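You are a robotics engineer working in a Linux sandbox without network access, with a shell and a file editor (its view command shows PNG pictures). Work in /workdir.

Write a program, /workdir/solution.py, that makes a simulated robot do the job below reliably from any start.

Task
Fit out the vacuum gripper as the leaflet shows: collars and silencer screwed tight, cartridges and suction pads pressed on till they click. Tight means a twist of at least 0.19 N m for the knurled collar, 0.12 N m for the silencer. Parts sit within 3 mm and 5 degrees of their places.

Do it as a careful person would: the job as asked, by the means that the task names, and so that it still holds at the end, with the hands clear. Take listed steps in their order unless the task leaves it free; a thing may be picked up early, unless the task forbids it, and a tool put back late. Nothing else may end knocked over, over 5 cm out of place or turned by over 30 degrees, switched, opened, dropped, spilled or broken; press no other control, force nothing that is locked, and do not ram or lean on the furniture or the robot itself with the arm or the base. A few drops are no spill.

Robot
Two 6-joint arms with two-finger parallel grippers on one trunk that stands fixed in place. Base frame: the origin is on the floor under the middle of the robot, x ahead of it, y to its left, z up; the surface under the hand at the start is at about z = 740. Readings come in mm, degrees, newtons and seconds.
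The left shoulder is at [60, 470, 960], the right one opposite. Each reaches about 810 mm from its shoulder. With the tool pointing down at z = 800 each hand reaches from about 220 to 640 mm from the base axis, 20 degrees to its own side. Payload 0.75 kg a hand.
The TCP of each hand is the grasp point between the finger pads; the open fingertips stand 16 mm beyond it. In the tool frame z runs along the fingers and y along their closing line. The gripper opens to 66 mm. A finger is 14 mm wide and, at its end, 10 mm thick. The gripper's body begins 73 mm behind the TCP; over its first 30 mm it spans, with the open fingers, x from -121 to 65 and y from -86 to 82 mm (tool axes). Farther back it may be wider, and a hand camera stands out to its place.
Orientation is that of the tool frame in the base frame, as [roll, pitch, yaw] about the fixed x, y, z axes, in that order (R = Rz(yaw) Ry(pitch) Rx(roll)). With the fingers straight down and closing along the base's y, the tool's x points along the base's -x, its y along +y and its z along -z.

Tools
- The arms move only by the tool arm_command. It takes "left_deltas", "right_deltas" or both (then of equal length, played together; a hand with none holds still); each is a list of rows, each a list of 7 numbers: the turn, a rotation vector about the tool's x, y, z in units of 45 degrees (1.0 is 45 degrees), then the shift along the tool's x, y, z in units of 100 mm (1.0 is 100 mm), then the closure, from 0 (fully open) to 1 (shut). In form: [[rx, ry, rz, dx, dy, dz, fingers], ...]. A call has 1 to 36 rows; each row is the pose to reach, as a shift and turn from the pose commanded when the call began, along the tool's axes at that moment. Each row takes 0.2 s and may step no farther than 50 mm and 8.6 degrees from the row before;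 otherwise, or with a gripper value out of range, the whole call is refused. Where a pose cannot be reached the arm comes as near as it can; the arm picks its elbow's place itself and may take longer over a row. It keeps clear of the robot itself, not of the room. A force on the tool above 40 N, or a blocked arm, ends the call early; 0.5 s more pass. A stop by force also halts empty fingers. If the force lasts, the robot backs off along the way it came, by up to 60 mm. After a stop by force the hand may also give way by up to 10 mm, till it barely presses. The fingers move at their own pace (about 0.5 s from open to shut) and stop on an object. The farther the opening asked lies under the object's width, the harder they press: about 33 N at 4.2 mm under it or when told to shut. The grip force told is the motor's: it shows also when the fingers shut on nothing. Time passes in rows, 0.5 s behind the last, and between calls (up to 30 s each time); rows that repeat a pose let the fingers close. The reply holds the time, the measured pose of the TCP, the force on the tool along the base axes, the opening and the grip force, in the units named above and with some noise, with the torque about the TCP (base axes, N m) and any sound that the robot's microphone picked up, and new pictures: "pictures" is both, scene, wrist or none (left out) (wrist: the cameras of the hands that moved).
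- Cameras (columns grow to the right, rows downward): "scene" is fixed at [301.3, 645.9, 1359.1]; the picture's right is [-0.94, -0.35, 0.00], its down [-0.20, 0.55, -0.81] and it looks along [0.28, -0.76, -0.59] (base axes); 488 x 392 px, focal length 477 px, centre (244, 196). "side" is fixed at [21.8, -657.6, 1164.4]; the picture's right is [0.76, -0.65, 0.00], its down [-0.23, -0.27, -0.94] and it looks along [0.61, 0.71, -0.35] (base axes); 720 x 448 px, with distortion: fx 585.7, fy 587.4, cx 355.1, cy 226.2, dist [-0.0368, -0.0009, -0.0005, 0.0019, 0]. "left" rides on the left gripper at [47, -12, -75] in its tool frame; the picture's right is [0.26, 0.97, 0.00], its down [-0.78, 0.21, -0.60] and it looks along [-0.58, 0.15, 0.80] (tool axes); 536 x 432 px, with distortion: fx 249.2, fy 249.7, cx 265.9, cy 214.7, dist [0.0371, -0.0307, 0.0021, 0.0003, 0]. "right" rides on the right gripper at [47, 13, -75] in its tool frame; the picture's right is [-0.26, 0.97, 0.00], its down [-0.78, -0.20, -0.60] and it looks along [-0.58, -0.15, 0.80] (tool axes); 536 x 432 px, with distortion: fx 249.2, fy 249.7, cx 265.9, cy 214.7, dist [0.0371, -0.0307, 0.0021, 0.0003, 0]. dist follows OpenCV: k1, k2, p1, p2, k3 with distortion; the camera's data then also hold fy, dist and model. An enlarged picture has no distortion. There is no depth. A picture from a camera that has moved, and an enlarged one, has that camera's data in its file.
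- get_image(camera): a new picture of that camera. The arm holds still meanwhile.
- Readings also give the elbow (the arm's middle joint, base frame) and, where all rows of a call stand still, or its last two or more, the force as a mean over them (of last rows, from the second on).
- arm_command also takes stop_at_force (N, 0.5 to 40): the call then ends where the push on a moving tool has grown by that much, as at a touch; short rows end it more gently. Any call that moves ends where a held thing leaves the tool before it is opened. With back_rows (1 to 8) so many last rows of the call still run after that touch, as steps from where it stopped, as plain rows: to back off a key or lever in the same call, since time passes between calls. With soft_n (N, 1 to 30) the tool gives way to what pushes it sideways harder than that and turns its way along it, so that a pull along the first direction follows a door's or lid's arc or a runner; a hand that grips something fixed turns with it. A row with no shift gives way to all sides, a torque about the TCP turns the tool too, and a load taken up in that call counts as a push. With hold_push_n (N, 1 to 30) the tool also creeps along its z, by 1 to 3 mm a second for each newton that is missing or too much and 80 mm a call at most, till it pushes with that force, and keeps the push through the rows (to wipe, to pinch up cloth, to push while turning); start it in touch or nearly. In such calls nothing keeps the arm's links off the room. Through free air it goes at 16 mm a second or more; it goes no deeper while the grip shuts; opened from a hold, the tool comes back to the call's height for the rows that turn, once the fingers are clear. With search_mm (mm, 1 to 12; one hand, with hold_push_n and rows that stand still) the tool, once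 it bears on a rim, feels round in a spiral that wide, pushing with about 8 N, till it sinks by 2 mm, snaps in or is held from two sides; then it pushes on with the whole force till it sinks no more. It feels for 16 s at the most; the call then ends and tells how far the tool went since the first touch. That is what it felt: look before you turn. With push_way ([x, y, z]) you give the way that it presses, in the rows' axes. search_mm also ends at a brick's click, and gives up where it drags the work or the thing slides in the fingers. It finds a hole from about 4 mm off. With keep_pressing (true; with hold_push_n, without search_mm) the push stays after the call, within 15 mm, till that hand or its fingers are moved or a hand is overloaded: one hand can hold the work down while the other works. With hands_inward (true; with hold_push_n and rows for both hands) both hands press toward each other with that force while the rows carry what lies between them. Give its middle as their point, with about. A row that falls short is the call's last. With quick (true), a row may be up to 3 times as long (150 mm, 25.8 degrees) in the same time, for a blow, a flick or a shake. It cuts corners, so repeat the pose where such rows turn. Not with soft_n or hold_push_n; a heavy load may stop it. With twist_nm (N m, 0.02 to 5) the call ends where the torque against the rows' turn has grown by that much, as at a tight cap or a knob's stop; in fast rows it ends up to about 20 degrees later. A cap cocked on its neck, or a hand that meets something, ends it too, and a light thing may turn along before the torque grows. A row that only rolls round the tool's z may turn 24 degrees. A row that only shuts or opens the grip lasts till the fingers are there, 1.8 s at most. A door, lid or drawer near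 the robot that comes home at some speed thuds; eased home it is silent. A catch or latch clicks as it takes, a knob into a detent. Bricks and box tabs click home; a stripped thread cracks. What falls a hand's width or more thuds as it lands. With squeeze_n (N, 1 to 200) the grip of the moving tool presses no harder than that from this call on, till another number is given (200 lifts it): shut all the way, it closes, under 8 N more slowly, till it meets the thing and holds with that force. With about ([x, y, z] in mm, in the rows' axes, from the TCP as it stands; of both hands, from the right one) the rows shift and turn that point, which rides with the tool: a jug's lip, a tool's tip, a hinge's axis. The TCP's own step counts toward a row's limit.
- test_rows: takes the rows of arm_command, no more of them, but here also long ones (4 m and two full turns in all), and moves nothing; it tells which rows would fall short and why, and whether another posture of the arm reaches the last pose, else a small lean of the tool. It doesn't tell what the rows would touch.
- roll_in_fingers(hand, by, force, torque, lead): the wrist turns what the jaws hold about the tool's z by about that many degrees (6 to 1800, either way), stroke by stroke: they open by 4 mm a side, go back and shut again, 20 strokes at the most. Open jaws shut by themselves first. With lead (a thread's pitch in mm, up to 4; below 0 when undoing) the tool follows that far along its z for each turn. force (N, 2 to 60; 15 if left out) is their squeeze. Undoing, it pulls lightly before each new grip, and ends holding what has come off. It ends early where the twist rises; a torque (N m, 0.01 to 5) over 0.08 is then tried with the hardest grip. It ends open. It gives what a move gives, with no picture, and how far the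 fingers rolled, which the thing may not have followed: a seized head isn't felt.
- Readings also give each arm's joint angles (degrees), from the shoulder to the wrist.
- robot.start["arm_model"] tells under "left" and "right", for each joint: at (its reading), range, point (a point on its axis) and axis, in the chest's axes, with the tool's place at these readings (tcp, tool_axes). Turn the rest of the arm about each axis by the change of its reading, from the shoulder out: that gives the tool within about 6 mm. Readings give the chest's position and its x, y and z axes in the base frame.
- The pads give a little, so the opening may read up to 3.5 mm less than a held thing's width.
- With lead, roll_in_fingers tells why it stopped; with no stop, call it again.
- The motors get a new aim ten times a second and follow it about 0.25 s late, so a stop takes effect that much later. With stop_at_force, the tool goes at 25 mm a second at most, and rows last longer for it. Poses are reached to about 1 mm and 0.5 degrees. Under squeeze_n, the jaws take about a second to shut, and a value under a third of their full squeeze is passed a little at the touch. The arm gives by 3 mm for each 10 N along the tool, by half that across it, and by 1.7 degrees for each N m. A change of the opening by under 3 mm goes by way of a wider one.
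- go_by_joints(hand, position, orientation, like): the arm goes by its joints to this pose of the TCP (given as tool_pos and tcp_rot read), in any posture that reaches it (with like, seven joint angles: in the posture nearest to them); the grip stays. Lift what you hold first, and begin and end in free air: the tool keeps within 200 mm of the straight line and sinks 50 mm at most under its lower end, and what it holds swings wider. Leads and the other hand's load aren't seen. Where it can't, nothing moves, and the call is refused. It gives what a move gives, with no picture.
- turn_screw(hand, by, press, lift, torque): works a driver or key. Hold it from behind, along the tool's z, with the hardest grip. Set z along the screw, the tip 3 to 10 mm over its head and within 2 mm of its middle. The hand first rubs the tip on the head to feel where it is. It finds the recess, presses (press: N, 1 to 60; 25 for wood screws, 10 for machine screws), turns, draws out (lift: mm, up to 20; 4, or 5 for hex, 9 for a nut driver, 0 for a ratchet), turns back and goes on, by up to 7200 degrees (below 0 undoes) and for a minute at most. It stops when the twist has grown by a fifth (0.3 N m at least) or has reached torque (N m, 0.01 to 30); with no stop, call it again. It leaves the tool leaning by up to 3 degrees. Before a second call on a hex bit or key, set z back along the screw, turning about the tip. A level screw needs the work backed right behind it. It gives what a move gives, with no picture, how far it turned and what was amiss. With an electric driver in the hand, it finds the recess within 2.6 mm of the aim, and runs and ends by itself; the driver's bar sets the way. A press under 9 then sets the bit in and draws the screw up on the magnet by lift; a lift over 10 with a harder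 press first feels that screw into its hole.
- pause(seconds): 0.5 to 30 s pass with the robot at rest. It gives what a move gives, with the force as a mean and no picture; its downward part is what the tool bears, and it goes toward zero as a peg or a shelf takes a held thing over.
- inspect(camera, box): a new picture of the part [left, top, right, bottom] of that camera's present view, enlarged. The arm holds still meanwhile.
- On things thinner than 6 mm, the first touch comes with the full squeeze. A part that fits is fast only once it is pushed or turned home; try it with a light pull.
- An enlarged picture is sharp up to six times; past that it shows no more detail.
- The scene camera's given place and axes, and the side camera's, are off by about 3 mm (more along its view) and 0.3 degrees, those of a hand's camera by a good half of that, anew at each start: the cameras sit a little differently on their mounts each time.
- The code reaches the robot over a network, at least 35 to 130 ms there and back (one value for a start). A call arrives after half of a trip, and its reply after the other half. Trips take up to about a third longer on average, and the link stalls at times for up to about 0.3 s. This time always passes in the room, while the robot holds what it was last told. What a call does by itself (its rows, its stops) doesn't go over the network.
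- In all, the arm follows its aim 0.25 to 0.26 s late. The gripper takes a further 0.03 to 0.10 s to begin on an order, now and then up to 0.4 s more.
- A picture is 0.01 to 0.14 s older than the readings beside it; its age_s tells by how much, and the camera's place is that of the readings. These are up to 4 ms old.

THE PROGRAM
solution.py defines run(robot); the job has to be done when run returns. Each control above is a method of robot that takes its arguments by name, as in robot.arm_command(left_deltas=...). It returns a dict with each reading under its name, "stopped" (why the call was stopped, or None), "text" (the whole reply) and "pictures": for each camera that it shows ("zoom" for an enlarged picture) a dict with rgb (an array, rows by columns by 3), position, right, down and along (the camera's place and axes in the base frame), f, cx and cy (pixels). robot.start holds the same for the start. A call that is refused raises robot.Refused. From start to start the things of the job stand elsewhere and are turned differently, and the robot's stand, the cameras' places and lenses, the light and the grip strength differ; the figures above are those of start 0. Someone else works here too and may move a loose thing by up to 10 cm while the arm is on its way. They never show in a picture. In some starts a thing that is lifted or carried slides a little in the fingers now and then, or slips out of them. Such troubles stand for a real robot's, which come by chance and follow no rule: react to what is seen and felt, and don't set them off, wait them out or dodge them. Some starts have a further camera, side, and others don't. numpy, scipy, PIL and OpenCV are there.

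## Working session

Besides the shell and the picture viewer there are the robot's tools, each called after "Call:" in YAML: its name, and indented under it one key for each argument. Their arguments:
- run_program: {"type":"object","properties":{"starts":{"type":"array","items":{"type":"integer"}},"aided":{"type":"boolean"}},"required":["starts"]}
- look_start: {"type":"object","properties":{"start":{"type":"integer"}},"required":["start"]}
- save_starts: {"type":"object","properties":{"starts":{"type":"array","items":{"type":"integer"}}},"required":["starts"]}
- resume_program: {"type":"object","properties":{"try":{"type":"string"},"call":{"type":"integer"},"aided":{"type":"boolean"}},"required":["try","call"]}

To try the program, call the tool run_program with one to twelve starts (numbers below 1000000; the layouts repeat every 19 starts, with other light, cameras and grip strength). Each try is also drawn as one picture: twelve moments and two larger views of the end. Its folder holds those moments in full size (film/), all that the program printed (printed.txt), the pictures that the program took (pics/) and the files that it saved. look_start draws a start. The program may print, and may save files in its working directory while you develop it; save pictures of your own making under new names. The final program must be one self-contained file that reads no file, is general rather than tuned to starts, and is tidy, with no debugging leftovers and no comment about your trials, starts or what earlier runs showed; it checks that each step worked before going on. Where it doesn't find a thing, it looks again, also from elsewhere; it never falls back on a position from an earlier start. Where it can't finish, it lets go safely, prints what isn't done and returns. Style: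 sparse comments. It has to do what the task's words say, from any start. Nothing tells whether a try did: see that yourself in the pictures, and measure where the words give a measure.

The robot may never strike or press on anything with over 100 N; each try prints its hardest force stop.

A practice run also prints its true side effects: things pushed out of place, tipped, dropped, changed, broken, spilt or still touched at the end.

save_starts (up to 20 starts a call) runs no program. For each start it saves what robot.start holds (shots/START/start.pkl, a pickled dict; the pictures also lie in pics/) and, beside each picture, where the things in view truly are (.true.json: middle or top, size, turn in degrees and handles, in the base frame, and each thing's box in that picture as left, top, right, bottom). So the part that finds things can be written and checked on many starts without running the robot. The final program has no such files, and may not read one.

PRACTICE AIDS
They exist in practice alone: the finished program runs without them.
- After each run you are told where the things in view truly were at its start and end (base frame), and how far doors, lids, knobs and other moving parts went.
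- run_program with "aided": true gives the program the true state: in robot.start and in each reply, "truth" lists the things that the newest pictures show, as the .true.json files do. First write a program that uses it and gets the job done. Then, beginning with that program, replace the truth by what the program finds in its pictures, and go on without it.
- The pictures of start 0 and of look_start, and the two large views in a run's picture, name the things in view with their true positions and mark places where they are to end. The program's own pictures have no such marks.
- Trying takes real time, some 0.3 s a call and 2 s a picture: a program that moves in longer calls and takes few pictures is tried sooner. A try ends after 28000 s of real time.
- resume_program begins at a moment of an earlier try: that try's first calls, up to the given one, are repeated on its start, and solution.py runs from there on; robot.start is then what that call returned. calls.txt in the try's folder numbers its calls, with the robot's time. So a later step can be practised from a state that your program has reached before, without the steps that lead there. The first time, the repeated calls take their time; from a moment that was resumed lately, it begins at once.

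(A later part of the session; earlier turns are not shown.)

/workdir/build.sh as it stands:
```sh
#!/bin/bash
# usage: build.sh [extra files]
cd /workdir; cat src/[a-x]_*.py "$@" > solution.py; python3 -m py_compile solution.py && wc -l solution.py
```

```bash
cd /workdir && cat src/f_arm.py src/g_bench.py
```

```text
# ---------------------------------------------------------------- arms

PLAY = np.array([0.17, 0.9, 0.35, 0.1, 0.18, 0.15]) * DEG
SAG = np.array([0, -1.25, -0.35, 0, -0.25, 0]) * DEG
LOCAL = np.array([1.2, 1.2, 1.2, 0.4 * DEG, 0.4 * DEG, 0.4 * DEG])
SPAN = 66.0
REACH = 599.0
WRIST = np.array([0.0, 0.0, -200.0])


class Trouble(Exception):
    """A step that did not work."""


def cross_matrix(v):
    return np.array([[0, -v[2], v[1]], [v[2], 0, -v[0]], [-v[1], v[0], 0]])


def lean(heading, tilt):
    """Fingers down, their tips tilted away along heading, the camera on the near side."""
    return rot(UP * heading) @ rot([0, np.pi - tilt, 0])


def raised(T, height):
    return frame(T[:3, :3], T[:3, 3] + UP * height)


def between(A, B, mm, degrees):
    d = gap(B, A)
    n = int(max(np.linalg.norm(d[:3]) / mm, np.linalg.norm(d[3:]) / (degrees * DEG))) + 1
    return [nudge(A, d * (k + 1) / n) for k in range(n)]


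class Chain:
    """The arm as its motors reckon it."""

    def __init__(self, model, chest):
        self.joints = [k for k, (lo, hi) in enumerate(model["range"]) if hi > lo]
        self.at, self.range = (np.radians(model[k])[self.joints] for k in ("at", "range"))
        self.points = apply(chest, model["point"])[self.joints]
        self.axes = unit(np.array(model["axis"])[self.joints] @ chest[:3, :3].T)
        self.tool = chest @ frame(Rotation.from_matrix(np.transpose(model["tool_axes"])).as_matrix(), model["tcp"])

    def forward(self, q):
        """The tool's pose and its Jacobian."""
        R, t, axes, points = np.eye(3), np.zeros(3), np.zeros((6, 3)), np.zeros((6, 3))
        for k in range(6):
            axes[k], points[k] = R @ self.axes[k], R @ self.points[k] + t
            R = R @ rot(self.axes[k] * (q[k] - self.at[k]))
            t = points[k] - R @ self.points[k]
        T = frame(R, t) @ self.tool
        return T, np.vstack([np.cross(axes, T[:3, 3] - points).T, axes.T])


class Arm:
    """Moves one hand to true poses: takes up the play in its joints and learns how its readings err."""

    def __init__(self, robot, side):
        start = robot.start
        self.robot, self.side = robot, side
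        self.chain = Chain(start["arm_model"][side], frame(np.transpose(start["chest axes"]), start["chest position"]))
        self.slack, self.closure, self.q = np.zeros(6), 0.0, None
        self.error = np.zeros(15)
        self.doubt = np.diag(np.r_[np.array([1.5, 1.5, 1.5, 2.5, 2.5, 2.5]) * DEG, 7, 7, 4, LOCAL] ** 2)
        self.read(start)
        told = frame(Rotation.from_euler("xyz", start[side + "_tcp_rot"], degrees=True).as_matrix(),
                     start[side + "_tool_pos"])
        self.mount = inv(told) @ View(start["pictures"][side]).pose
        self.roll_way = np.sign(self.chain.axes[5] @ self.chain.tool[:3, 2])
        self.held = self.hold = None
        self.clicked = False

    def read(self, reply):
        q = np.radians(reply[self.side + "_joint angles"])[self.chain.joints]
        if self.q is not None:
            self.forget(abs(q - self.q))
        self.q, self.opening = q, reply[self.side + "_opening"]
        self.push = reply[self.side + "_wrist_force"][2]
        self.twist = -self.chain.forward(q)[0][:3, 2] @ reply[self.side + "_ft_torque"]

    def forget(self, travel):
        kept = np.exp(-np.linalg.norm(travel * [3, 3, 3, 2, 2, 1]) - 0.02 * (travel.max() > 0.2 * DEG))
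        fade = np.r_[np.ones(9), np.full(6, kept)]
        self.error *= fade
        self.doubt = self.doubt * np.outer(fade, fade) + np.diag(
            np.r_[travel * 0.01 * DEG * [1, 1, 1, 2, 2, 0.2], 0, 0, 0, (1 - kept ** 2) * LOCAL ** 2])

    def true(self, q):
        T, J = self.chain.forward(q + self.error[:6])
        return nudge(T, self.error[9:] + np.r_[self.error[6:9], 0, 0, 0]), J

    @property
    def pose(self):
        return self.true(self.q)[0]

    @property
    def shoulder(self):
        return self.chain.points[1] + self.error[6:9]

    @property
    def rolled(self):
        return self.roll_way * self.q[5] / DEG

    def eye_doubt(self):
        """The camera's pose, how it hangs on the errors, and its covariance."""
        T, J = self.true(self.q)
        eye, shift = T @ self.mount, np.eye(6)
        shift[:3, 3:] = -cross_matrix(eye[:3, 3] - T[:3, 3])
        H = shift @ np.c_[J, np.eye(6)[:, :3], np.eye(6)]
        return eye, H, H @ self.doubt @ H.T

    def learn(self, seen, spread):
        """Takes in where a picture has put the camera."""
        for _ in range(3):
            eye, H, S = self.eye_doubt()
            K = self.doubt @ H.T @ np.linalg.inv(S)
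            self.error += K @ gap(seen, eye)
        self.doubt -= K @ (S - np.linalg.inv(np.linalg.inv(spread) + np.linalg.inv(S))) @ K.T

    def stretch(self, T):
        return np.linalg.norm(apply(T, WRIST) - self.shoulder)

    def drawn_in(self, T):
        """T, moved level towards the shoulder as far as the reach asks for."""
        d = apply(T, WRIST) - self.shoulder
        over = max(np.hypot(*d[:2]) - np.sqrt(REACH ** 2 - d[2] ** 2), 0)
        return frame(T[:3, :3], T[:3, 3] - over * unit(d * [1, 1, 0]))

    def solve(self, T, q=None):
        """Joint angles for T, near q or else in the arm's usual posture."""
        if q is None:
            out = apply(T, WRIST) - self.shoulder
            turn = np.arctan2(out[1], out[0])
            q = np.array([turn * np.sign(self.chain.axes[0][2]), 0.4, 1.3, 0, 1.3, 0])
            q[5] = self.roll_way * rotvec(self.chain.forward(q)[0][:3, :3].T @ T[:3, :3])[2]
        for _ in range(25):
            at, J = self.true(q)
            miss = gap(T, at)
            if np.linalg.norm(miss * [1, 1, 1, 200, 200, 200]) < 0.02:
                return q
            step = np.linalg.lstsq(J, miss, rcond=None)[0]
            q = np.clip(q + step * min(1, 0.25 / abs(step).max()), *self.chain.range.T)
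        raise Trouble("the %s hand cannot reach there" % self.side)

    def rows(self, steps, **options):
        """Plays rows of turn (radians) and shift (mm) in the tool's axes."""
        rows = [[*map(float, np.r_[step[:3] / (45 * DEG), step[3:] / 100]), self.closure] for step in np.array(steps)]
        reply = self.robot.arm_command(**{self.side + "_deltas": rows}, **options)
        self.read(reply)
        self.clicked |= any(sound in str(reply.get("heard")) for sound in ("snap", "click"))
        if reply["stopped"] and "torque grew" not in reply["stopped"]:
            self.slack = -PLAY * (SAG < 0)
            raise Trouble(reply["stopped"])
        return reply

    def drive(self, path):
        """Goes through joint angles, each joint led by its play."""
        reached, poses = self.q, [self.chain.forward(self.q + SAG + self.slack)[0]]
        for q in path:
            moves = abs(q - reached) > 0.025 * DEG
            self.slack = np.where(moves, PLAY * np.sign(q - reached), self.slack)
            reached = np.where(moves, q, reached)
            poses += between(poses[-1], self.chain.forward(reached + SAG + self.slack)[0], 48, 8.4)
        for k in range(0, len(poses) - 1, 36):
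            steps = [inv(poses[k]) @ T for T in poses[k + 1:k + 37]]
            self.rows([np.r_[rotvec(T[:3, :3]), T[:3, 3]] for T in steps])

    def joints_along(self, poses, q):
        path = [q]
        for T in poses:
            path.append(self.solve(T, path[-1]))
        return path

    def line(self, T, mm=10.0):
        self.drive(self.joints_along(between(self.pose, self.drawn_in(T), mm, 5), self.q)[1:])

    def shift(self, step, rows=2):
        step = np.r_[0, 0, 0, self.pose[:3, :3].T @ step]
        self.rows([step * (k + 1) / rows for k in range(rows)])

    def roll(self, to, pace, **options):
        """Rolls the wrist alone to that angle. True if the twist ended it."""
        by = to - self.rolled
        n = int(min(abs(by) / pace + 1, 36))
        return bool(self.rows([np.eye(6)[2] * by * DEG * (k + 1) / n for k in range(n)], **options)["stopped"])

    def fingers(self, opening, **options):
        self.closure = float(np.clip(1 - opening / SPAN, 0, 1))
        self.rows(np.zeros((1, 6)), **options)

    def picture(self):
        return View(self.rows(np.zeros((1, 6)), pictures="wrist")["pictures"][self.side])


# ---------------------------------------------------------------- the bench

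class Thing:
    """Something on the bench. Its place is given on its base, or in the room if it has none."""

    def __init__(self, kind, place, base=None, free=None):
        self.kind, self.place, self.base, self.free = kind, place, base, free

    @property
    def pose(self):
        return self.base.pose @ self.place if self.base else self.place

    @property
    def shape(self):
        return SHAPES[self.kind]


class Bench:
    """What stands where, kept up to date from the pictures."""

    def __init__(self, robot):
        self.robot = robot
        self.frame, self.leaflet = Thing("frame", None), Thing("leaflet", None)
        self.boards = [Thing(kind, None) for kind in STOCK]
        self.things = [self.frame, self.leaflet] + self.boards
        for board in self.boards:
            self.things += [Thing(kind, flat(x, y, 0, z), board) for kind, x, y, z in STOCK[board.kind]]

    def group(self, root):
        return [root] + [t for t in self.things if t.base is root]

    def items(self, root):
        return [(t.shape, HERE if t is root else t.place) for t in self.group(root)]

    def survey(self):
        view = self.scene = View(self.robot.get_image(camera="scene")["pictures"]["scene"])
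        for root in [self.frame] + self.boards:
            score, root.place = find(view, self.items(root), (480, 0), (240, 480), np.arange(0, 360, 6) * DEG)
            root.free = None if root is self.frame else on_table(4, 1.5)
        score, self.leaflet.place = find(view, self.items(self.leaflet), (700, 0), (150, 300), np.arange(-40, 41, 2) * DEG)

    def calibrate(self, arm):
        """Finds how the camera sits on the hand, from the fingers in its picture."""
        view = arm.picture()
        free = np.diag([2.2] * 3 + [0.2 * DEG] * 3)
        fit = Fit(view, arm.mount, free, [Body(HERE, [(finger_shape(arm.opening), HERE)])]).run(4)
        if fit.score > 0.55:
            arm.mount = fit.eye
        return fit

    def look(self, arm, view=None):
        """Corrects the hand's pose, and those of the loose things. Tells how well each thing shows."""
        view = view or arm.picture()
        eye, _, S = arm.eye_doubt()
        roots = [t for t in self.things if t.base is None and t is not self.leaflet]
        free = np.linalg.cholesky(S)
        fingers = [apply(inv(arm.mount), V) for V in finger_pieces(arm.opening)]
        screens = [(self.leaflet.shape, self.leaflet.pose)] + ([(arm.held.shape, arm.pose @ arm.hold)] if arm.held else [])
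        fit = Fit(view, eye, free, [Body(t.place, self.items(t), t.free) for t in roots], screens, fingers).run()
        self.fit = fit
        if fit.score < 0.42:
            return {}
        arm.learn(fit.eye, 4 * free @ fit.spread[:6, :6] @ free.T)
        shown = {}
        for k, root in enumerate(roots):
            share, count = fit.support(k)
            if root.free is not None and share > 0.4 and count > 20:
                root.place = fit.poses[k]
                if root in self.boards:
                    root.free = on_table(1.0, 0.4)
            for j, thing in enumerate(self.group(root)):
                share, count = fit.support(k, j)
                if count > 15:
                    shown[thing] = share
        return shown

    def look_at_grip(self, arm, view):
        """Corrects how the held part sits between the fingers. True if it is seen there."""
        pivot = frame(None, PINCH)
        fingers = [apply(inv(arm.mount), V) for V in finger_pieces(arm.opening)]
        fits = []
        for loose in (1, 3):
            free = np.diag([1.2 * loose, 0.3, 1.2 * loose, 1.0 * DEG, 3 * loose * DEG])
            body = Body(pivot, [(arm.held.shape, inv(pivot) @ arm.hold)], np.vstack([free, np.zeros(5)]))
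            fits.append(Fit(view, arm.mount, np.zeros((6, 0)), [body], fingers=fingers, margin=0.008).run())
        fit = self.fit.also = fits[fits[1].score > fits[0].score + 0.1]
        if fit.score > 0.35:
            arm.hold = fit.poses[0] @ inv(pivot) @ arm.hold
        return fit.score > 0.35

    def bare_table(self, points, margin):
        """Which of the points had only the table's own colour round them in the scene picture."""
        view = self.scene
        hue, depth, _ = cv2.split(cv2.cvtColor(cv2.blur(view.rgb, (3, 3)).astype(np.float32) / 255, cv2.COLOR_RGB2HSV))
        a = np.arange(16) * np.pi / 8
        ring = np.vstack([np.c_[np.cos(a), np.sin(a), 0 * a] * margin * u for u in (0.3, 0.65, 1)])
        at = view.pixels(apply(inv(view.pose), (np.array(points)[:, None] + ring).reshape(-1, 3))).astype(np.float32)
        hue, depth = (cv2.remap(m, at.reshape(len(points), -1, 2), None, cv2.INTER_NEAREST) for m in (hue, depth))
        return ((abs(hue - np.median(hue)) < 30) & (depth > 0.4 * np.median(depth))).mean(1)
```

```bash
cd /workdir && cat src/h_plan.py src/i_hand.py
```

```text
# ---------------------------------------------------------------- planning

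TRAVEL = TABLE + 195
GAPE = 14.0
ROLL_POINT = PINCH * [0, 0, 1]


def pinch_pose(point, R, pinch=PINCH):
    return frame(R, point - R @ pinch)


def bearing(arm, point):
    return np.arctan2(*(point - arm.shoulder)[1::-1])


def shaft(arm, T):
    """The way from T up to the height of travel."""
    rise = max(TRAVEL - apply(T, PINCH)[2], 0.0)
    return [arm.drawn_in(raised(T, h)) for h in np.linspace(0, rise, int(np.ceil(rise / 24)) + 1)]


def room(bench, arm, poses, opening, without=()):
    """The least room that the hand has to spare in these poses."""
    P, keep = hand_points(arm.side, opening)
    least = 30.0
    for T in poses:
        W = apply(T, P)
        least = min(least, (W[:, 2] - TABLE - keep).min())
        for thing in bench.things:
            near = np.linalg.norm(W - thing.pose[:3, 3], axis=1) < (80 if thing.kind in PARTS else 400)
            if thing not in without and near.any():
                least = min(least, (thing.shape.distance(apply(inv(thing.pose), W[near])) - keep[near]).min())
        if least < 0:
            break
    return least


def stance(bench, arm, part, foot, tilt, rise):
    """The best pose, and its cost, in which the hand can pinch the part at foot and lift it straight by rise."""
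    spec = PARTS[part.kind]
    point, best = foot + UP * spec.pinch, (np.inf, None)
    for turn in (0, 12, -12, 25, -25, 40, -40, 60, -60, 85, -85):
        T = pinch_pose(point, lean(bearing(arm, point) + turn * DEG, tilt * DEG))
        stretch = max(arm.stretch(T), arm.stretch(raised(T, rise)))
        cost = 0.05 * abs(turn) + 0.4 * max(stretch - 578, 0)
        if stretch < REACH - 3 and cost < best[0]:
            spare = room(bench, arm, shaft(arm, T)[:3], spec.width + GAPE, [part])
            if spare > 0:
                best = min(best, (cost + 2 * max(3 - spare, 0), T), key=first)
    return best


def carry_plan(bench, arm, part, start, end, rise, bound=np.inf):
    """The cheapest way for one hand to take the part from start to end: cost, and the two poses."""
    best = (bound, None, None)
    for tilt in range(0, 41, 3):
        if tilt < best[0]:
            cost, B = stance(bench, arm, part, end, tilt, rise)
            if tilt + cost < best[0]:
                more, A = stance(bench, arm, part, start, tilt, 25)
                best = min(best, (tilt + cost + more, A, B), key=first)
    return best


def screw_plan(bench, arm, part, point):
    """The pose in which the hand is to turn the part, its cost, and how far it may roll each way."""
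    for tilt in range(0, 33):
        T = pinch_pose(point, lean(bearing(arm, point), tilt * DEG), ROLL_POINT)
        if arm.stretch(raised(T, 12)) < REACH - 1:
            for half in (140, 90, 50):
                poses = [T @ flat(0, 0, a * DEG) for a in np.linspace(-half, half, 11)]
                if room(bench, arm, poses, PARTS[part.kind].width + GAPE, [part]) > -1:
                    return tilt + 500 / half, T, half
    return np.inf, None, 0


def clear_spots(bench, part, margin):
    """Places on the bare table, round the fixture, with that much room."""
    grid = np.array([(x, y, 0) for x in range(-110, 160, 15) for y in range(-150, 151, 15)], float)
    P = apply(bench.frame.pose, grid)
    clear = bench.bare_table(P, margin) > 0.9
    for thing in bench.things:
        if thing is not part:
            for h in (5, 45):
                clear &= thing.shape.distance(apply(inv(thing.pose), P + UP * h)) > margin
    return P[clear]


# ---------------------------------------------------------------- handling

class Hand(Arm):
    """An arm that picks up, fits and screws, looking as it goes."""

    def __init__(self, robot, side, bench):
        super().__init__(robot, side)
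        self.bench = bench
        self.rest = frame(lean(0, 0), (300, np.sign(self.shoulder[1]) * 470, 1050))

    def at(self, point):
        return apply(self.pose, point)

    @property
    def foot(self):
        return self.hold[:3, 3]

    def travel(self, T, above=0.0):
        """Goes up, over and down to that height above T."""
        up = self.joints_along(shaft(self, self.pose)[1:], self.q)
        down = self.joints_along(shaft(self, raised(T, above))[1:], self.solve(self.drawn_in(raised(T, above))))[::-1]
        far = np.linalg.norm(gap(self.true(up[-1])[0], self.true(down[0])[0])[:3])
        n = int(max(far / 38, abs(up[-1] - down[0]).max() / (7 * DEG))) + 2
        self.drive(up[1:] + list(np.linspace(up[-1], down[0], n)[1:]) + down[1:])

    def park(self):
        if np.linalg.norm(gap(self.pose, self.rest)[:3]) > 50:
            self.travel(self.rest)

    def lower(self, point, goal, within=0.8, tries=12):
        """Comes down till the point (tool axes) is at goal, steering it in on the way."""
        for _ in range(tries):
            miss = goal - self.at(point)
            if miss[2] > -1.5 and np.linalg.norm(miss[:2]) < within:
                break
            if self.push > 13:
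                raise Trouble("the %s hand met something" % self.side)
            self.shift(np.r_[0.9 * miss[:2], np.clip(0.7 * miss[2], -12, 0) if miss[2] < 2 else 0.5 * miss[2]])

    def sink(self, goal, force, pace=3.0):
        """Lowers the held part towards goal till it pushes that hard. Tells the height that is left."""
        for _ in range(14):
            miss = goal - self.at(self.foot)
            if self.push > force or miss[2] > 4:
                break
            self.shift(np.r_[0.5 * miss[:2] * (self.push < 5), -pace])
        return (self.at(self.foot) - goal)[2]

    def ease(self):
        """Takes the push off what the hand bears on."""
        for _ in range(3):
            if self.push > 5:
                self.shift(UP * self.push)

    def regard(self):
        view = self.picture()
        self.bench.look(self, view)
        if not self.bench.look_at_grip(self, view) and self.opening < PARTS[self.held.kind].width - 8:
            raise Trouble("the %s has left the fingers" % self.held.kind)

    def see(self, part):
        if self.bench.look(self).get(part, 0) < 0.25:
            raise Trouble("the %s is not where it was" % part.kind)

    def pick(self, part, T):
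        """Pinches the standing part with the tool turned as in T, and lifts it."""
        spec = PARTS[part.kind]
        over = spec.height - spec.pinch
        self.line(pinch_pose(apply(part.pose, UP * spec.pinch) + UP * (over + 14), T[:3, :3]))
        self.see(part)
        point = apply(part.pose, UP * spec.pinch)
        self.lower(PINCH, point + UP * (over + 3), 1.8)
        self.lower(PINCH, point)
        self.fingers(0, squeeze_n=200)
        if not spec.width - 5 < self.opening < spec.width + 2:
            raise Trouble("the fingers did not close on the %s" % part.kind)
        self.held, self.hold = part, inv(self.pose) @ part.pose
        self.hold[1, 3] -= apply(self.hold, UP * spec.pinch)[1]
        self.bench.things.remove(part)
        self.line(raised(self.pose, 22), 6)

    def upright(self, foot):
        """The pose in which the held part stands upright at foot."""
        R = rot(np.cross((self.pose @ self.hold)[:3, 2], UP)) @ self.pose[:3, :3]
        return pinch_pose(foot, R, self.foot)

    def bring(self, foot, T):
        """Carries the part, upright, to just above foot."""
        self.travel(pinch_pose(foot, T[:3, :3], self.foot), 38)
        self.regard()
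        self.line(self.upright(foot + UP * 14), 8)
        self.regard()

    def let_go(self, place, base=None, free=None):
        part = self.held
        self.ease()
        self.held = None
        part.place, part.base, part.free = place, base, free
        self.bench.things.append(part)
        self.fingers(PARTS[part.kind].width + GAPE)

    def set_down(self, foot, T):
        self.bring(foot, T)
        self.lower(self.foot, foot + UP * 3, 3)
        self.sink(foot, 5.5, 2.0)
        self.let_go(frame(None, self.at(self.foot) * [1, 1, 0] + UP * TABLE), free=on_table(2)[:, :2])

    def insert(self, seat, T):
        """Puts the held part into its hole or onto its post, and presses it home if it is one that clicks."""
        spec = PARTS[self.held.kind]
        mouth, goal = seat.point(spec.mouth), seat.point(spec.rest)
        self.bring(mouth, T)
        for aside in ((0, 0), (0, 0), (1.5, 0), (-1.5, 0), (0, 1.5), (0, -1.5)):
            aside = np.r_[aside, 0]
            self.lower(self.foot, mouth + aside + UP * 3)
            self.clicked = False
            self.sink(mouth + aside - UP * 2, 7)
            if self.at(self.foot)[2] < mouth[2] - min(3.5, 0.5 * (spec.mouth - spec.rest)):
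                break
            self.ease()
            self.line(self.upright(mouth + UP * 14), 6)
            self.regard()
        else:
            raise Trouble("the %s does not go in" % self.held.kind)
        left = self.at(self.foot)[2] - goal[2]
        if left > 14:
            self.shift(-UP * (left - 5), int(left / 7))
        if spec.clicks:
            self.sink(goal, 15)
            if not self.clicked:
                self.sink(goal, 24)
        else:
            self.sink(goal, 6, 2.5)
        self.let_go(flat(*seat.at, 0, TOP + spec.rest), self.bench.frame)

    def screw(self, seat, part):
        """Runs the part down its thread, stroke by stroke, and tightens it. True once it is tight."""
        spec = PARTS[part.kind]
        _, T, half = screw_plan(self.bench, self, part, apply(part.pose, UP * spec.turn_at))
        self.closure = 1 - (spec.width + GAPE) / SPAN
        self.approach(T, spec.height - spec.turn_at + 14)
        self.see(part)
        firm = 0
        for _ in range(int(spec.turns * 360 / half) + 8):
            self.roll(-min(half, 45) if firm else -half, 23)
            self.lower(ROLL_POINT, apply(part.pose, UP * spec.turn_at), 1.4, 6)
            start = self.rolled
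            self.fingers(0, squeeze_n=spec.firm if firm else spec.light)
            if not spec.width - 5 < self.opening < spec.width + 4:
                raise Trouble("the fingers did not close on the %s" % part.kind)
            if firm:
                stopped = self.roll(45, 3, twist_nm=spec.twist)
            else:
                stopped = self.roll(half, 15, twist_nm=0.4 * spec.twist)
            firm = firm + 1 if stopped else 0
            part.place[2, 3] = max(part.place[2, 3] - (self.rolled - start) / 380 * spec.pitch, TOP + spec.home)
            self.fingers(spec.width + GAPE - 2)
            if firm > 2:
                break
        self.roll(0, 23)
        return firm > 2

    def approach(self, T, above):
        """Comes to that height above T, by the short way if it is close by."""
        if np.linalg.norm((self.at(PINCH) - apply(T, PINCH))[:2]) < 15:
            self.line(raised(self.pose, max(apply(T, PINCH)[2] + above + 12 - self.at(PINCH)[2], 0)))
            self.line(raised(T, above + 12))
        else:
            self.travel(T, above + 25)
            self.bench.look(self)
        self.line(raised(T, above))
```

```bash
cd /workdir && cat src/j_job.py dev.py e6.py
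```

```text
# ---------------------------------------------------------------- the job

RELAY_COST = 36.0


class Seat:
    """A place on the fixture, and the part that is in it."""

    def __init__(self, bench, kind, at):
        self.bench, self.kind, self.at = bench, kind, at
        self.part, self.done = None, False

    def point(self, height):
        return apply(self.bench.frame.pose, (*self.at, TOP + height))


class Job:
    def __init__(self, robot):
        self.bench = Bench(robot)
        self.hands = [Hand(robot, side, self.bench) for side in ("left", "right")]
        self.seats = [Seat(self.bench, kind, at) for kind, at in LEAFLET]

    def alone(self, hand):
        """Gets the other hand out of the way."""
        self.hands[hand is self.hands[0]].park()
        return hand

    def prepare(self):
        for hand in self.hands:
            hand.line(hand.rest, 35)
        self.bench.survey()
        for hand in self.hands:
            self.bench.calibrate(hand)
        for hand in self.hands[::-1]:
            self.alone(hand)
            for back, turn, tilt in ((40, 25, 20), (15, -15, 12)):
                middle = apply(self.bench.frame.pose, (0, 0, 190))
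                R = lean(bearing(hand, middle) + turn * DEG, tilt * DEG)
                hand.travel(pinch_pose(middle + back * unit((hand.shoulder - middle) * [1, 1, 0]), R))
                self.bench.look(hand)

    def route(self, seat):
        """The next carry towards filling the seat: hand, part, and the spot where it is handed on, if it is."""
        bench, spec = self.bench, PARTS[seat.kind]
        end, rise = seat.point(spec.rest), spec.mouth - spec.rest + 14
        parts = [t for t in bench.things if t.kind == seat.kind and t.base is not bench.frame]
        parts = [t for t in parts if t.base is None] or parts
        best = (np.inf, None, None, None)
        for hand in self.hands:
            for part in parts:
                cost, A, _ = carry_plan(bench, hand, part, part.pose[:3, 3], end, rise, best[0])
                if A is not None:
                    best = (cost, hand, part, None)
        if best[0] > RELAY_COST:
            taker = min(self.hands, key=lambda hand: np.linalg.norm(hand.shoulder - end))
            giver, part = min(((h, t) for h in self.hands for t in parts),
                              key=lambda pair: np.linalg.norm(pair[0].shoulder - pair[1].pose[:3, 3]))
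            spots = sorted(clear_spots(bench, part, spec.width / 2 + 16),
                           key=lambda p: max(np.linalg.norm(h.shoulder - p) for h in (giver, taker)))
            for spot in spots[:12]:
                cost, A, _ = carry_plan(bench, taker, part, spot, end, rise, best[0] - RELAY_COST + 15)
                if A is not None:
                    more, A, _ = carry_plan(bench, giver, part, part.pose[:3, 3], spot, 14)
                    best = min(best, (RELAY_COST + 0.5 * (cost + more), giver, part, spot), key=first)
        if best[1] is None:
            raise Trouble("no way to bring a %s" % seat.kind)
        return best[1:]

    def carry(self, seat):
        hand, part, spot = self.route(seat)
        spec = PARTS[seat.kind]
        end, rise = (seat.point(spec.rest), spec.mouth - spec.rest + 14) if spot is None else (spot, 14)
        self.alone(hand).closure = 1 - (spec.width + GAPE) / SPAN
        _, A, B = carry_plan(self.bench, hand, part, part.pose[:3, 3], end, rise)
        hand.travel(A, spec.height - spec.pinch + 45)
        hand.see(part)
        _, A, B = carry_plan(self.bench, hand, part, part.pose[:3, 3], end, rise)
        if A is None:
            raise Trouble("the %s is out of reach" % seat.kind)
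        hand.pick(part, A)
        if spot is None:
            hand.insert(seat, B)
            seat.part, seat.done = part, hand.clicked if spec.clicks else not spec.pitch
        else:
            hand.set_down(spot, B)

    def tighten(self, seat):
        point = apply(seat.part.pose, UP * PARTS[seat.kind].turn_at)
        hand = min(self.hands, key=lambda hand: screw_plan(self.bench, hand, seat.part, point)[0])
        seat.done = self.alone(hand).screw(seat, seat.part)

    def fill(self, seat):
        while not seat.part:
            self.carry(seat)
        if PARTS[seat.kind].pitch:
            self.tighten(seat)


import pickle, time, sys, traceback, os
np.set_printoptions(precision=1, suppress=True, linewidth=220)
LOG, EXTRA = [], []
class Spy:
    def __init__(self, robot, n=0):
        self.r, self.n, self.start, self.Refused, self.truth, self.t = robot, n, robot.start, robot.Refused, None, 0
    def __getattr__(self, name):
        if name.startswith('__'): raise AttributeError(name)
        f = getattr(self.r, name)
        def call(**k):
            r = f(**k); self.n += 1; self.t = r.get('t', self.t)
            if r.get("truth"): self.truth = r["truth"]
            LOG.append((self.n, name, k, {a: b for a, b in r.items() if a not in ("pictures", "text")}))
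            if r.get('heard') or (r.get('stopped') and 'torque grew' not in r['stopped']): P('!!', r.get('heard'), r.get('stopped'))
            return r
        return call
SPY=[None]
def P(*a): print('#%d t%.0f'%(SPY[0].n,SPY[0].t),*a,flush=True)
def draw(fit, name):
    im = cv2.resize((255 * (fit.view.rgb / 255.) ** .75).astype(np.uint8), None, fx=1.5, fy=1.5, interpolation=cv2.INTER_CUBIC)
    for f in (fit, getattr(fit, "also", None)):
        if f is not None and len(f.hits):
            for u, h in zip(f.flow()[0], f.hits):
                cv2.circle(im, tuple(np.round(((u + .5) * 1.5 - .5) * 16).astype(int)), 12, (0, 255, 0) if h > .4 else (255, 0, 255), -1, cv2.LINE_AA, 4)
    cv2.imwrite(name + ".jpg", im[..., ::-1], [cv2.IMWRITE_JPEG_QUALITY, 80])
def truths():
    t=SPY[0].truth or []; return [x for x in (t['things'] if isinstance(t,dict) else t) if 'centre' in x]
def nearest_truth(p):
    th=[t for t in truths() if 'board' not in t['name']]
    if not th: return ''
    t=min(th,key=lambda t:np.linalg.norm(t['centre']-p)); return 'true %s %s d%s yaw %s tilt %s'%(t['name'][:8],t['centre'],t['centre']-p,t['yaw'],t['tilt'])
def wrap(cls,name,before=None,after=None):
    f=getattr(cls,name)
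    def g(self,*a,**k):
        b=before(self,*a,**k) if before else None
        r=f(self,*a,**k)
        if after: after(self,r,b,*a,**k)
        return r
    setattr(cls,name,g)
def tilt_of(T): return np.arccos(-T[2,2])/DEG
def _look(s,r,b,arm,*a,**k):
    d=gap(arm.true(b[1])[0],b[0]); tip=arm.at(PINCH); near=sorted(r,key=lambda t:np.linalg.norm(t.pose[:3,3]-tip))[:1]
    P(' look %.2f n%d'%(s.fit.score,len(s.fit.hits)),d[:3],d[3:]/DEG,' '.join('%s %.2f'%(t.kind,r[t]) for t in near+[t for t in r if t.base is None and t not in near]))
    if not arm.held: draw(s.fit,'f%04d'%SPY[0].n)
wrap(Bench,'look',lambda s,arm,*a,**k:(arm.pose,arm.q.copy()),_look)
def _grip(s,r,b,arm,*a):
    e=gap(arm.hold@frame(None,UP*PARTS[arm.held.kind].pinch),b@frame(None,UP*PARTS[arm.held.kind].pinch))
    P('  grip %.2f n%d'%(s.fit.also.score,len(s.fit.also.hits)),e[:3],e[3:5]/DEG,'o',arm.opening,nearest_truth(arm.at(apply(arm.hold,UP*PARTS[arm.held.kind].height/2)))); draw(s.fit,'f%04d'%SPY[0].n)
wrap(Bench,'look_at_grip',lambda s,arm,*a:arm.hold.copy(),_grip)
wrap(Bench,'calibrate',None,lambda s,r,b,arm:P('mount %.2f'%r.score,arm.mount[:3,3]))
wrap(Hand,'pick',lambda s,part,T:P('PICK',s.side,part.kind,part.pose[:3,3],'tilt %.0f'%tilt_of(T)),lambda s,r,b,part,T:P('  held o',s.opening,apply(s.hold,UP*PARTS[part.kind].pinch)-PINCH))
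wrap(Hand,'lower',lambda s,*a,**k:SPY[0].n,lambda s,r,b,p,g,*a,**k:SPY[0].n>b and P('  lower %d calls'%(SPY[0].n-b),g-s.at(p),'F',s.push))
wrap(Hand,'sink',lambda s,*a,**k:SPY[0].n,lambda s,r,b,g,*a,**k:P('  sink %d calls'%(SPY[0].n-b),s.at(s.foot)-g,'F',s.push))
wrap(Hand,'insert',lambda s,seat,T:P('INSERT',seat.kind,seat.at,'tilt %.0f'%tilt_of(T)))
wrap(Hand,'set_down',lambda s,foot,T:P('SET',foot,'tilt %.0f'%tilt_of(T)))
wrap(Hand,'screw',lambda s,*a:P('SCREW',s.side),lambda s,r,b,*a:P('screwed',r,'tilt %.0f'%tilt_of(s.pose)))
wrap(Arm,'roll',lambda s,*a,**k:(s.rolled,s.opening),lambda s,r,b,to,pace,**k:k and P('  roll %.0f..%.0f'%(b[0],s.rolled),k,'STOP' if r else '','tw %.2f'%s.twist,'o',b[1],s.opening,'F',s.push))
wrap(Job,'route',lambda s,*a:time.process_time(),lambda s,r,b,*a:P('route %.1fs'%(time.process_time()-b),r[0].side,r[2]))
def run(robot):
    out=sys.stdout; sys.stdout=open('out.txt','w'); SPY[0]=Spy(robot)
    try: main(SPY[0])
    except Exception: traceback.print_exc(file=sys.stdout); print(traceback.format_exc()[-200:],file=out)
    finally:
        pickle.dump((robot.start.get('arm_model'),LOG,[],EXTRA),open('log.pkl','wb')); sys.stdout.flush(); sys.stdout=out
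def main(robot):
    job=Job(robot); job.prepare()
    for seat in job.seats:
        P('=====',seat.kind,seat.at)
        if seat.kind=='collar' and not any(s.part for s in job.seats if s.kind=='sleeve' and s.at==seat.at): continue
        for k in range(2):
            try: job.fill(seat); break
            except Trouble as e:
                P('TROUBLE',e,[f.name for f in traceback.extract_tb(sys.exc_info()[2])][2:])
                for h in job.hands:
                    if h.opening<10 or h.held or h.closure==1:
                        h.held=None; h.fingers(50)
                    h.park()
                robot.get_image(camera='scene'); P([(t['name'][:8],t['centre'],t['tilt']) for t in truths() if t['tilt']>3 or seat.kind[-5:] in t['name']])
        P('done',seat.done)
    for h in job.hands: h.park()
    robot.get_image(camera='scene')
```

```bash
cd /workdir && ./build.sh dev.py e6.py && cat so.sh && ls runs | tail -5
```

```text
1308 solution.py
#!/bin/bash
# so.sh run from-pattern
sed -n "/$2/,\$p" runs/$1/out.txt | sed 's/[a-z]* joints allow[^]]*]//; s/ t [0-9.]* tip \[[^]]*\]//; s/  */ /g' | cut -c1-${3:-170}
010_start12
010_start7
011_start1
011_start12
011_start7
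```

Call:
run_program:
  starts: [0,5,7]
  aided: true

```text
start 0: the program ran to its end; ended at 37 s after 16 calls; force stops 0; side effects: none; picture: runs/012_start0/film.png
truly, at the start (base frame, mm): spacer sleeve middle [654.0, 229.0, 765.0], turned 86.0 degrees; spacer sleeve middle [649.0, 169.0, 765.0], turned 86.0 degrees; spacer sleeve middle [598.0, 233.0, 765.0], turned 86.0 degrees; spacer sleeve middle [594.0, 173.0, 765.0], turned 86.0 degrees; knurled collar middle [542.0, 237.0, 760.0], turned 86.0 degrees; large suction pad middle [536.0, -201.0, 772.0], turned 79.0 degrees; knurled collar middle [538.0, 177.0, 760.0], turned 86.0 degrees; large suction pad middle [450.0, -257.0, 772.0], turned 79.0 degrees; knurled collar middle [486.0, 241.0, 760.0], turned 86.0 degrees; small suction pad middle [522.0, -272.0, 772.0], turned 79.0 degrees; knurled collar middle [482.0, 181.0, 760.0], turned 86.0 degrees; small suction pad middle [464.0, -186.0, 772.0], turned 79.0 degrees; silencer middle [612.0, -253.0, 784.0], turned 79.0 degrees; ejector cartridge middle [621.0, -206.0, 771.0], turned 79.0 degrees; filter cartridge middle [602.0, -300.0, 768.0], turned 79.0 degrees; pad board middle [533.0, -237.0, 753.0], turned -101.0 degrees
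truly, at the end (base frame, mm): spacer sleeve middle [654.0, 229.0, 765.0], turned 86.0 degrees; spacer sleeve middle [649.0, 169.0, 765.0], turned 86.0 degrees; spacer sleeve middle [598.0, 233.0, 765.0], turned 86.0 degrees; spacer sleeve middle [594.0, 173.0, 765.0], turned 86.0 degrees; knurled collar middle [542.0, 237.0, 760.0], turned 86.0 degrees; large suction pad middle [536.0, -201.0, 772.0], turned 79.0 degrees; knurled collar middle [538.0, 177.0, 760.0], turned 86.0 degrees; large suction pad middle [450.0, -257.0, 772.0], turned 79.0 degrees; knurled collar middle [486.0, 241.0, 760.0], turned 86.0 degrees; small suction pad middle [522.0, -272.0, 772.0], turned 79.0 degrees; knurled collar middle [482.0, 181.0, 760.0], turned 86.0 degrees; small suction pad middle [464.0, -186.0, 772.0], turned 79.0 degrees; silencer middle [612.0, -253.0, 784.0], turned 79.0 degrees; ejector cartridge middle [621.0, -206.0, 771.0], turned 79.0 degrees; filter cartridge middle [602.0, -300.0, 768.0], turned 79.0 degrees; brown mailer left front ear middle [407.0, -565.0, 741.0], turned to -0.0 degrees (shut 90.0, open 0.0)
truly, parts that move: brown mailer left front ear turns from 90 (shut) to 0 (open) degrees: -0 at the start, -0 to -0 on the way, -0 at the end; brown mailer left inner wall turns from 90 (shut) to 0 (open) degrees: -0 at the start, -0 to -0 on the way, -0 at the end
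tilt']) for t in truths() if t['tilt']>3 or seat.kind[-5:] in t['name']])
                                                                                                   ~^^^^^^^^
KeyError: 'tilt'

start 5: the program ran to its end; ended at 1413 s after 839 calls; force stops 0; side effects: none; picture: runs/012_start5/film.png
truly, at the start (base frame, mm): spacer sleeve middle [576.0, 223.0, 765.0], turned 88.0 degrees; spacer sleeve middle [574.0, 163.0, 765.0], turned 88.0 degrees; spacer sleeve middle [520.0, 225.0, 765.0], turned 88.0 degrees; spacer sleeve middle [518.0, 165.0, 765.0], turned 88.0 degrees; knurled collar middle [464.0, 226.0, 760.0], turned 88.0 degrees; large suction pad middle [585.0, -208.0, 772.0], turned 88.0 degrees; knurled collar middle [462.0, 167.0, 760.0], turned 88.0 degrees; large suction pad middle [508.0, -277.0, 772.0], turned 88.0 degrees; knurled collar middle [408.0, 228.0, 760.0], turned 88.0 degrees; small suction pad middle [582.0, -280.0, 772.0], turned 88.0 degrees; knurled collar middle [406.0, 168.0, 760.0], turned 88.0 degrees; small suction pad middle [511.0, -205.0, 772.0], turned 88.0 degrees; silencer middle [668.0, -247.0, 784.0], turned 88.0 degrees; ejector cartridge middle [669.0, -199.0, 771.0], turned 88.0 degrees; filter cartridge middle [666.0, -295.0, 768.0], turned 88.0 degrees; brown mailer front wall middle [405.0, -670.0, 741.0], turned to 0.0 degrees (shut 90.0, open 0.0)
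truly, at the end (base frame, mm): spacer sleeve middle [460.0, 109.0, 815.0], turned 72.0 degrees; spacer sleeve middle [460.0, -68.0, 815.0], turned 53.0 degrees; spacer sleeve middle [560.0, 108.0, 815.0], turned 70.0 degrees; spacer sleeve middle [560.0, -68.0, 815.0], turned 149.0 degrees; knurled collar middle [560.0, -68.0, 832.0], turned -52.0 degrees; large suction pad middle [585.0, -208.0, 772.0], turned 88.0 degrees; knurled collar middle [460.0, -68.0, 832.0], turned 60.0 degrees; large suction pad middle [393.0, -60.0, 758.0], turned 143.0 degrees; knurled collar middle [460.0, 108.0, 832.0], turned 60.0 degrees; small suction pad middle [582.0, -280.0, 772.0], turned 88.0 degrees; knurled collar middle [560.0, 108.0, 832.0], turned 78.0 degrees; small suction pad middle [511.0, -205.0, 772.0], turned 88.0 degrees; silencer middle [510.0, 20.0, 822.0], turned 109.0 degrees; ejector cartridge middle [510.0, 64.0, 809.0], turned 119.0 degrees; filter cartridge middle [510.0, -24.0, 806.0], turned 122.0 degrees; brown mailer left front ear middle [407.0, -565.0, 741.0], turned to -0.0 degrees (shut 90.0, open 0.0)
truly, parts that move: brown mailer front wall turns from 90 (shut) to 0 (open) degrees: 0 at the start, 0 to 0 on the way, 0 at the end; brown mailer left front ear turns from 90 (shut) to 0 (open) degrees: -0 at the start, -0 to -0 on the way, -0 at the end
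tilt']) for t in truths() if t['tilt']>3 or seat.kind[-5:] in t['name']])
                                                                                                   ~^^^^^^^^
KeyError: 'tilt'

start 7: the program ran to its end; ended at 444 s after 318 calls; force stops 0; side effects: none; picture: runs/012_start7/film.png
truly, at the start (base frame, mm): spacer sleeve middle [515.0, 130.0, 765.0], turned 61.0 degrees; spacer sleeve middle [486.0, 78.0, 765.0], turned 61.0 degrees; spacer sleeve middle [466.0, 157.0, 765.0], turned 61.0 degrees; spacer sleeve middle [437.0, 105.0, 765.0], turned 61.0 degrees; knurled collar middle [417.0, 184.0, 760.0], turned 61.0 degrees; large suction pad middle [429.0, -185.0, 772.0], turned 107.0 degrees; knurled collar middle [388.0, 132.0, 760.0], turned 61.0 degrees; large suction pad middle [379.0, -276.0, 772.0], turned 107.0 degrees; knurled collar middle [368.0, 212.0, 760.0], turned 61.0 degrees; small suction pad middle [450.0, -254.0, 772.0], turned 107.0 degrees; knurled collar middle [339.0, 159.0, 760.0], turned 61.0 degrees; small suction pad middle [358.0, -207.0, 772.0], turned 107.0 degrees; silencer middle [519.0, -195.0, 784.0], turned 107.0 degrees; ejector cartridge middle [505.0, -149.0, 771.0], turned 107.0 degrees; filter cartridge middle [534.0, -241.0, 768.0], turned 107.0 degrees; sleeve board middle [427.0, 145.0, 750.0], turned -119.0 degrees
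truly, at the end (base frame, mm): spacer sleeve middle [310.0, 59.0, 815.0], turned 56.0 degrees; spacer sleeve middle [310.0, -118.0, 815.0], turned 87.0 degrees; spacer sleeve middle [410.0, 59.0, 815.0], turned 49.0 degrees; spacer sleeve middle [410.0, -118.0, 815.0], turned 60.0 degrees; knurled collar middle [417.0, 184.0, 760.0], turned 61.0 degrees; large suction pad middle [429.0, -185.0, 772.0], turned 107.0 degrees; knurled collar middle [388.0, 132.0, 760.0], turned 61.0 degrees; large suction pad middle [379.0, -276.0, 772.0], turned 107.0 degrees; knurled collar middle [368.0, 212.0, 760.0], turned 61.0 degrees; small suction pad middle [450.0, -254.0, 772.0], turned 107.0 degrees; knurled collar middle [342.0, 155.0, 764.0], turned 62.0 degrees; small suction pad middle [358.0, -207.0, 772.0], turned 107.0 degrees; silencer middle [360.0, -30.0, 822.0], turned 123.0 degrees; ejector cartridge middle [360.0, 15.0, 809.0], turned 131.0 degrees; filter cartridge middle [360.0, -74.0, 806.0], turned 145.0 degrees; brown mailer left inner wall middle [331.0, -537.0, 741.0], turned to -0.0 degrees (shut 90.0, open 0.0)
truly, parts that move: brown mailer left inner wall turns from 90 (shut) to 0 (open) degrees: -0 at the start, -0 to -0 on the way, -0 at the end
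tilt']) for t in truths() if t['tilt']>3 or seat.kind[-5:] in t['name']])
                                                                                                   ~^^^^^^^^
KeyError: 'tilt'
```

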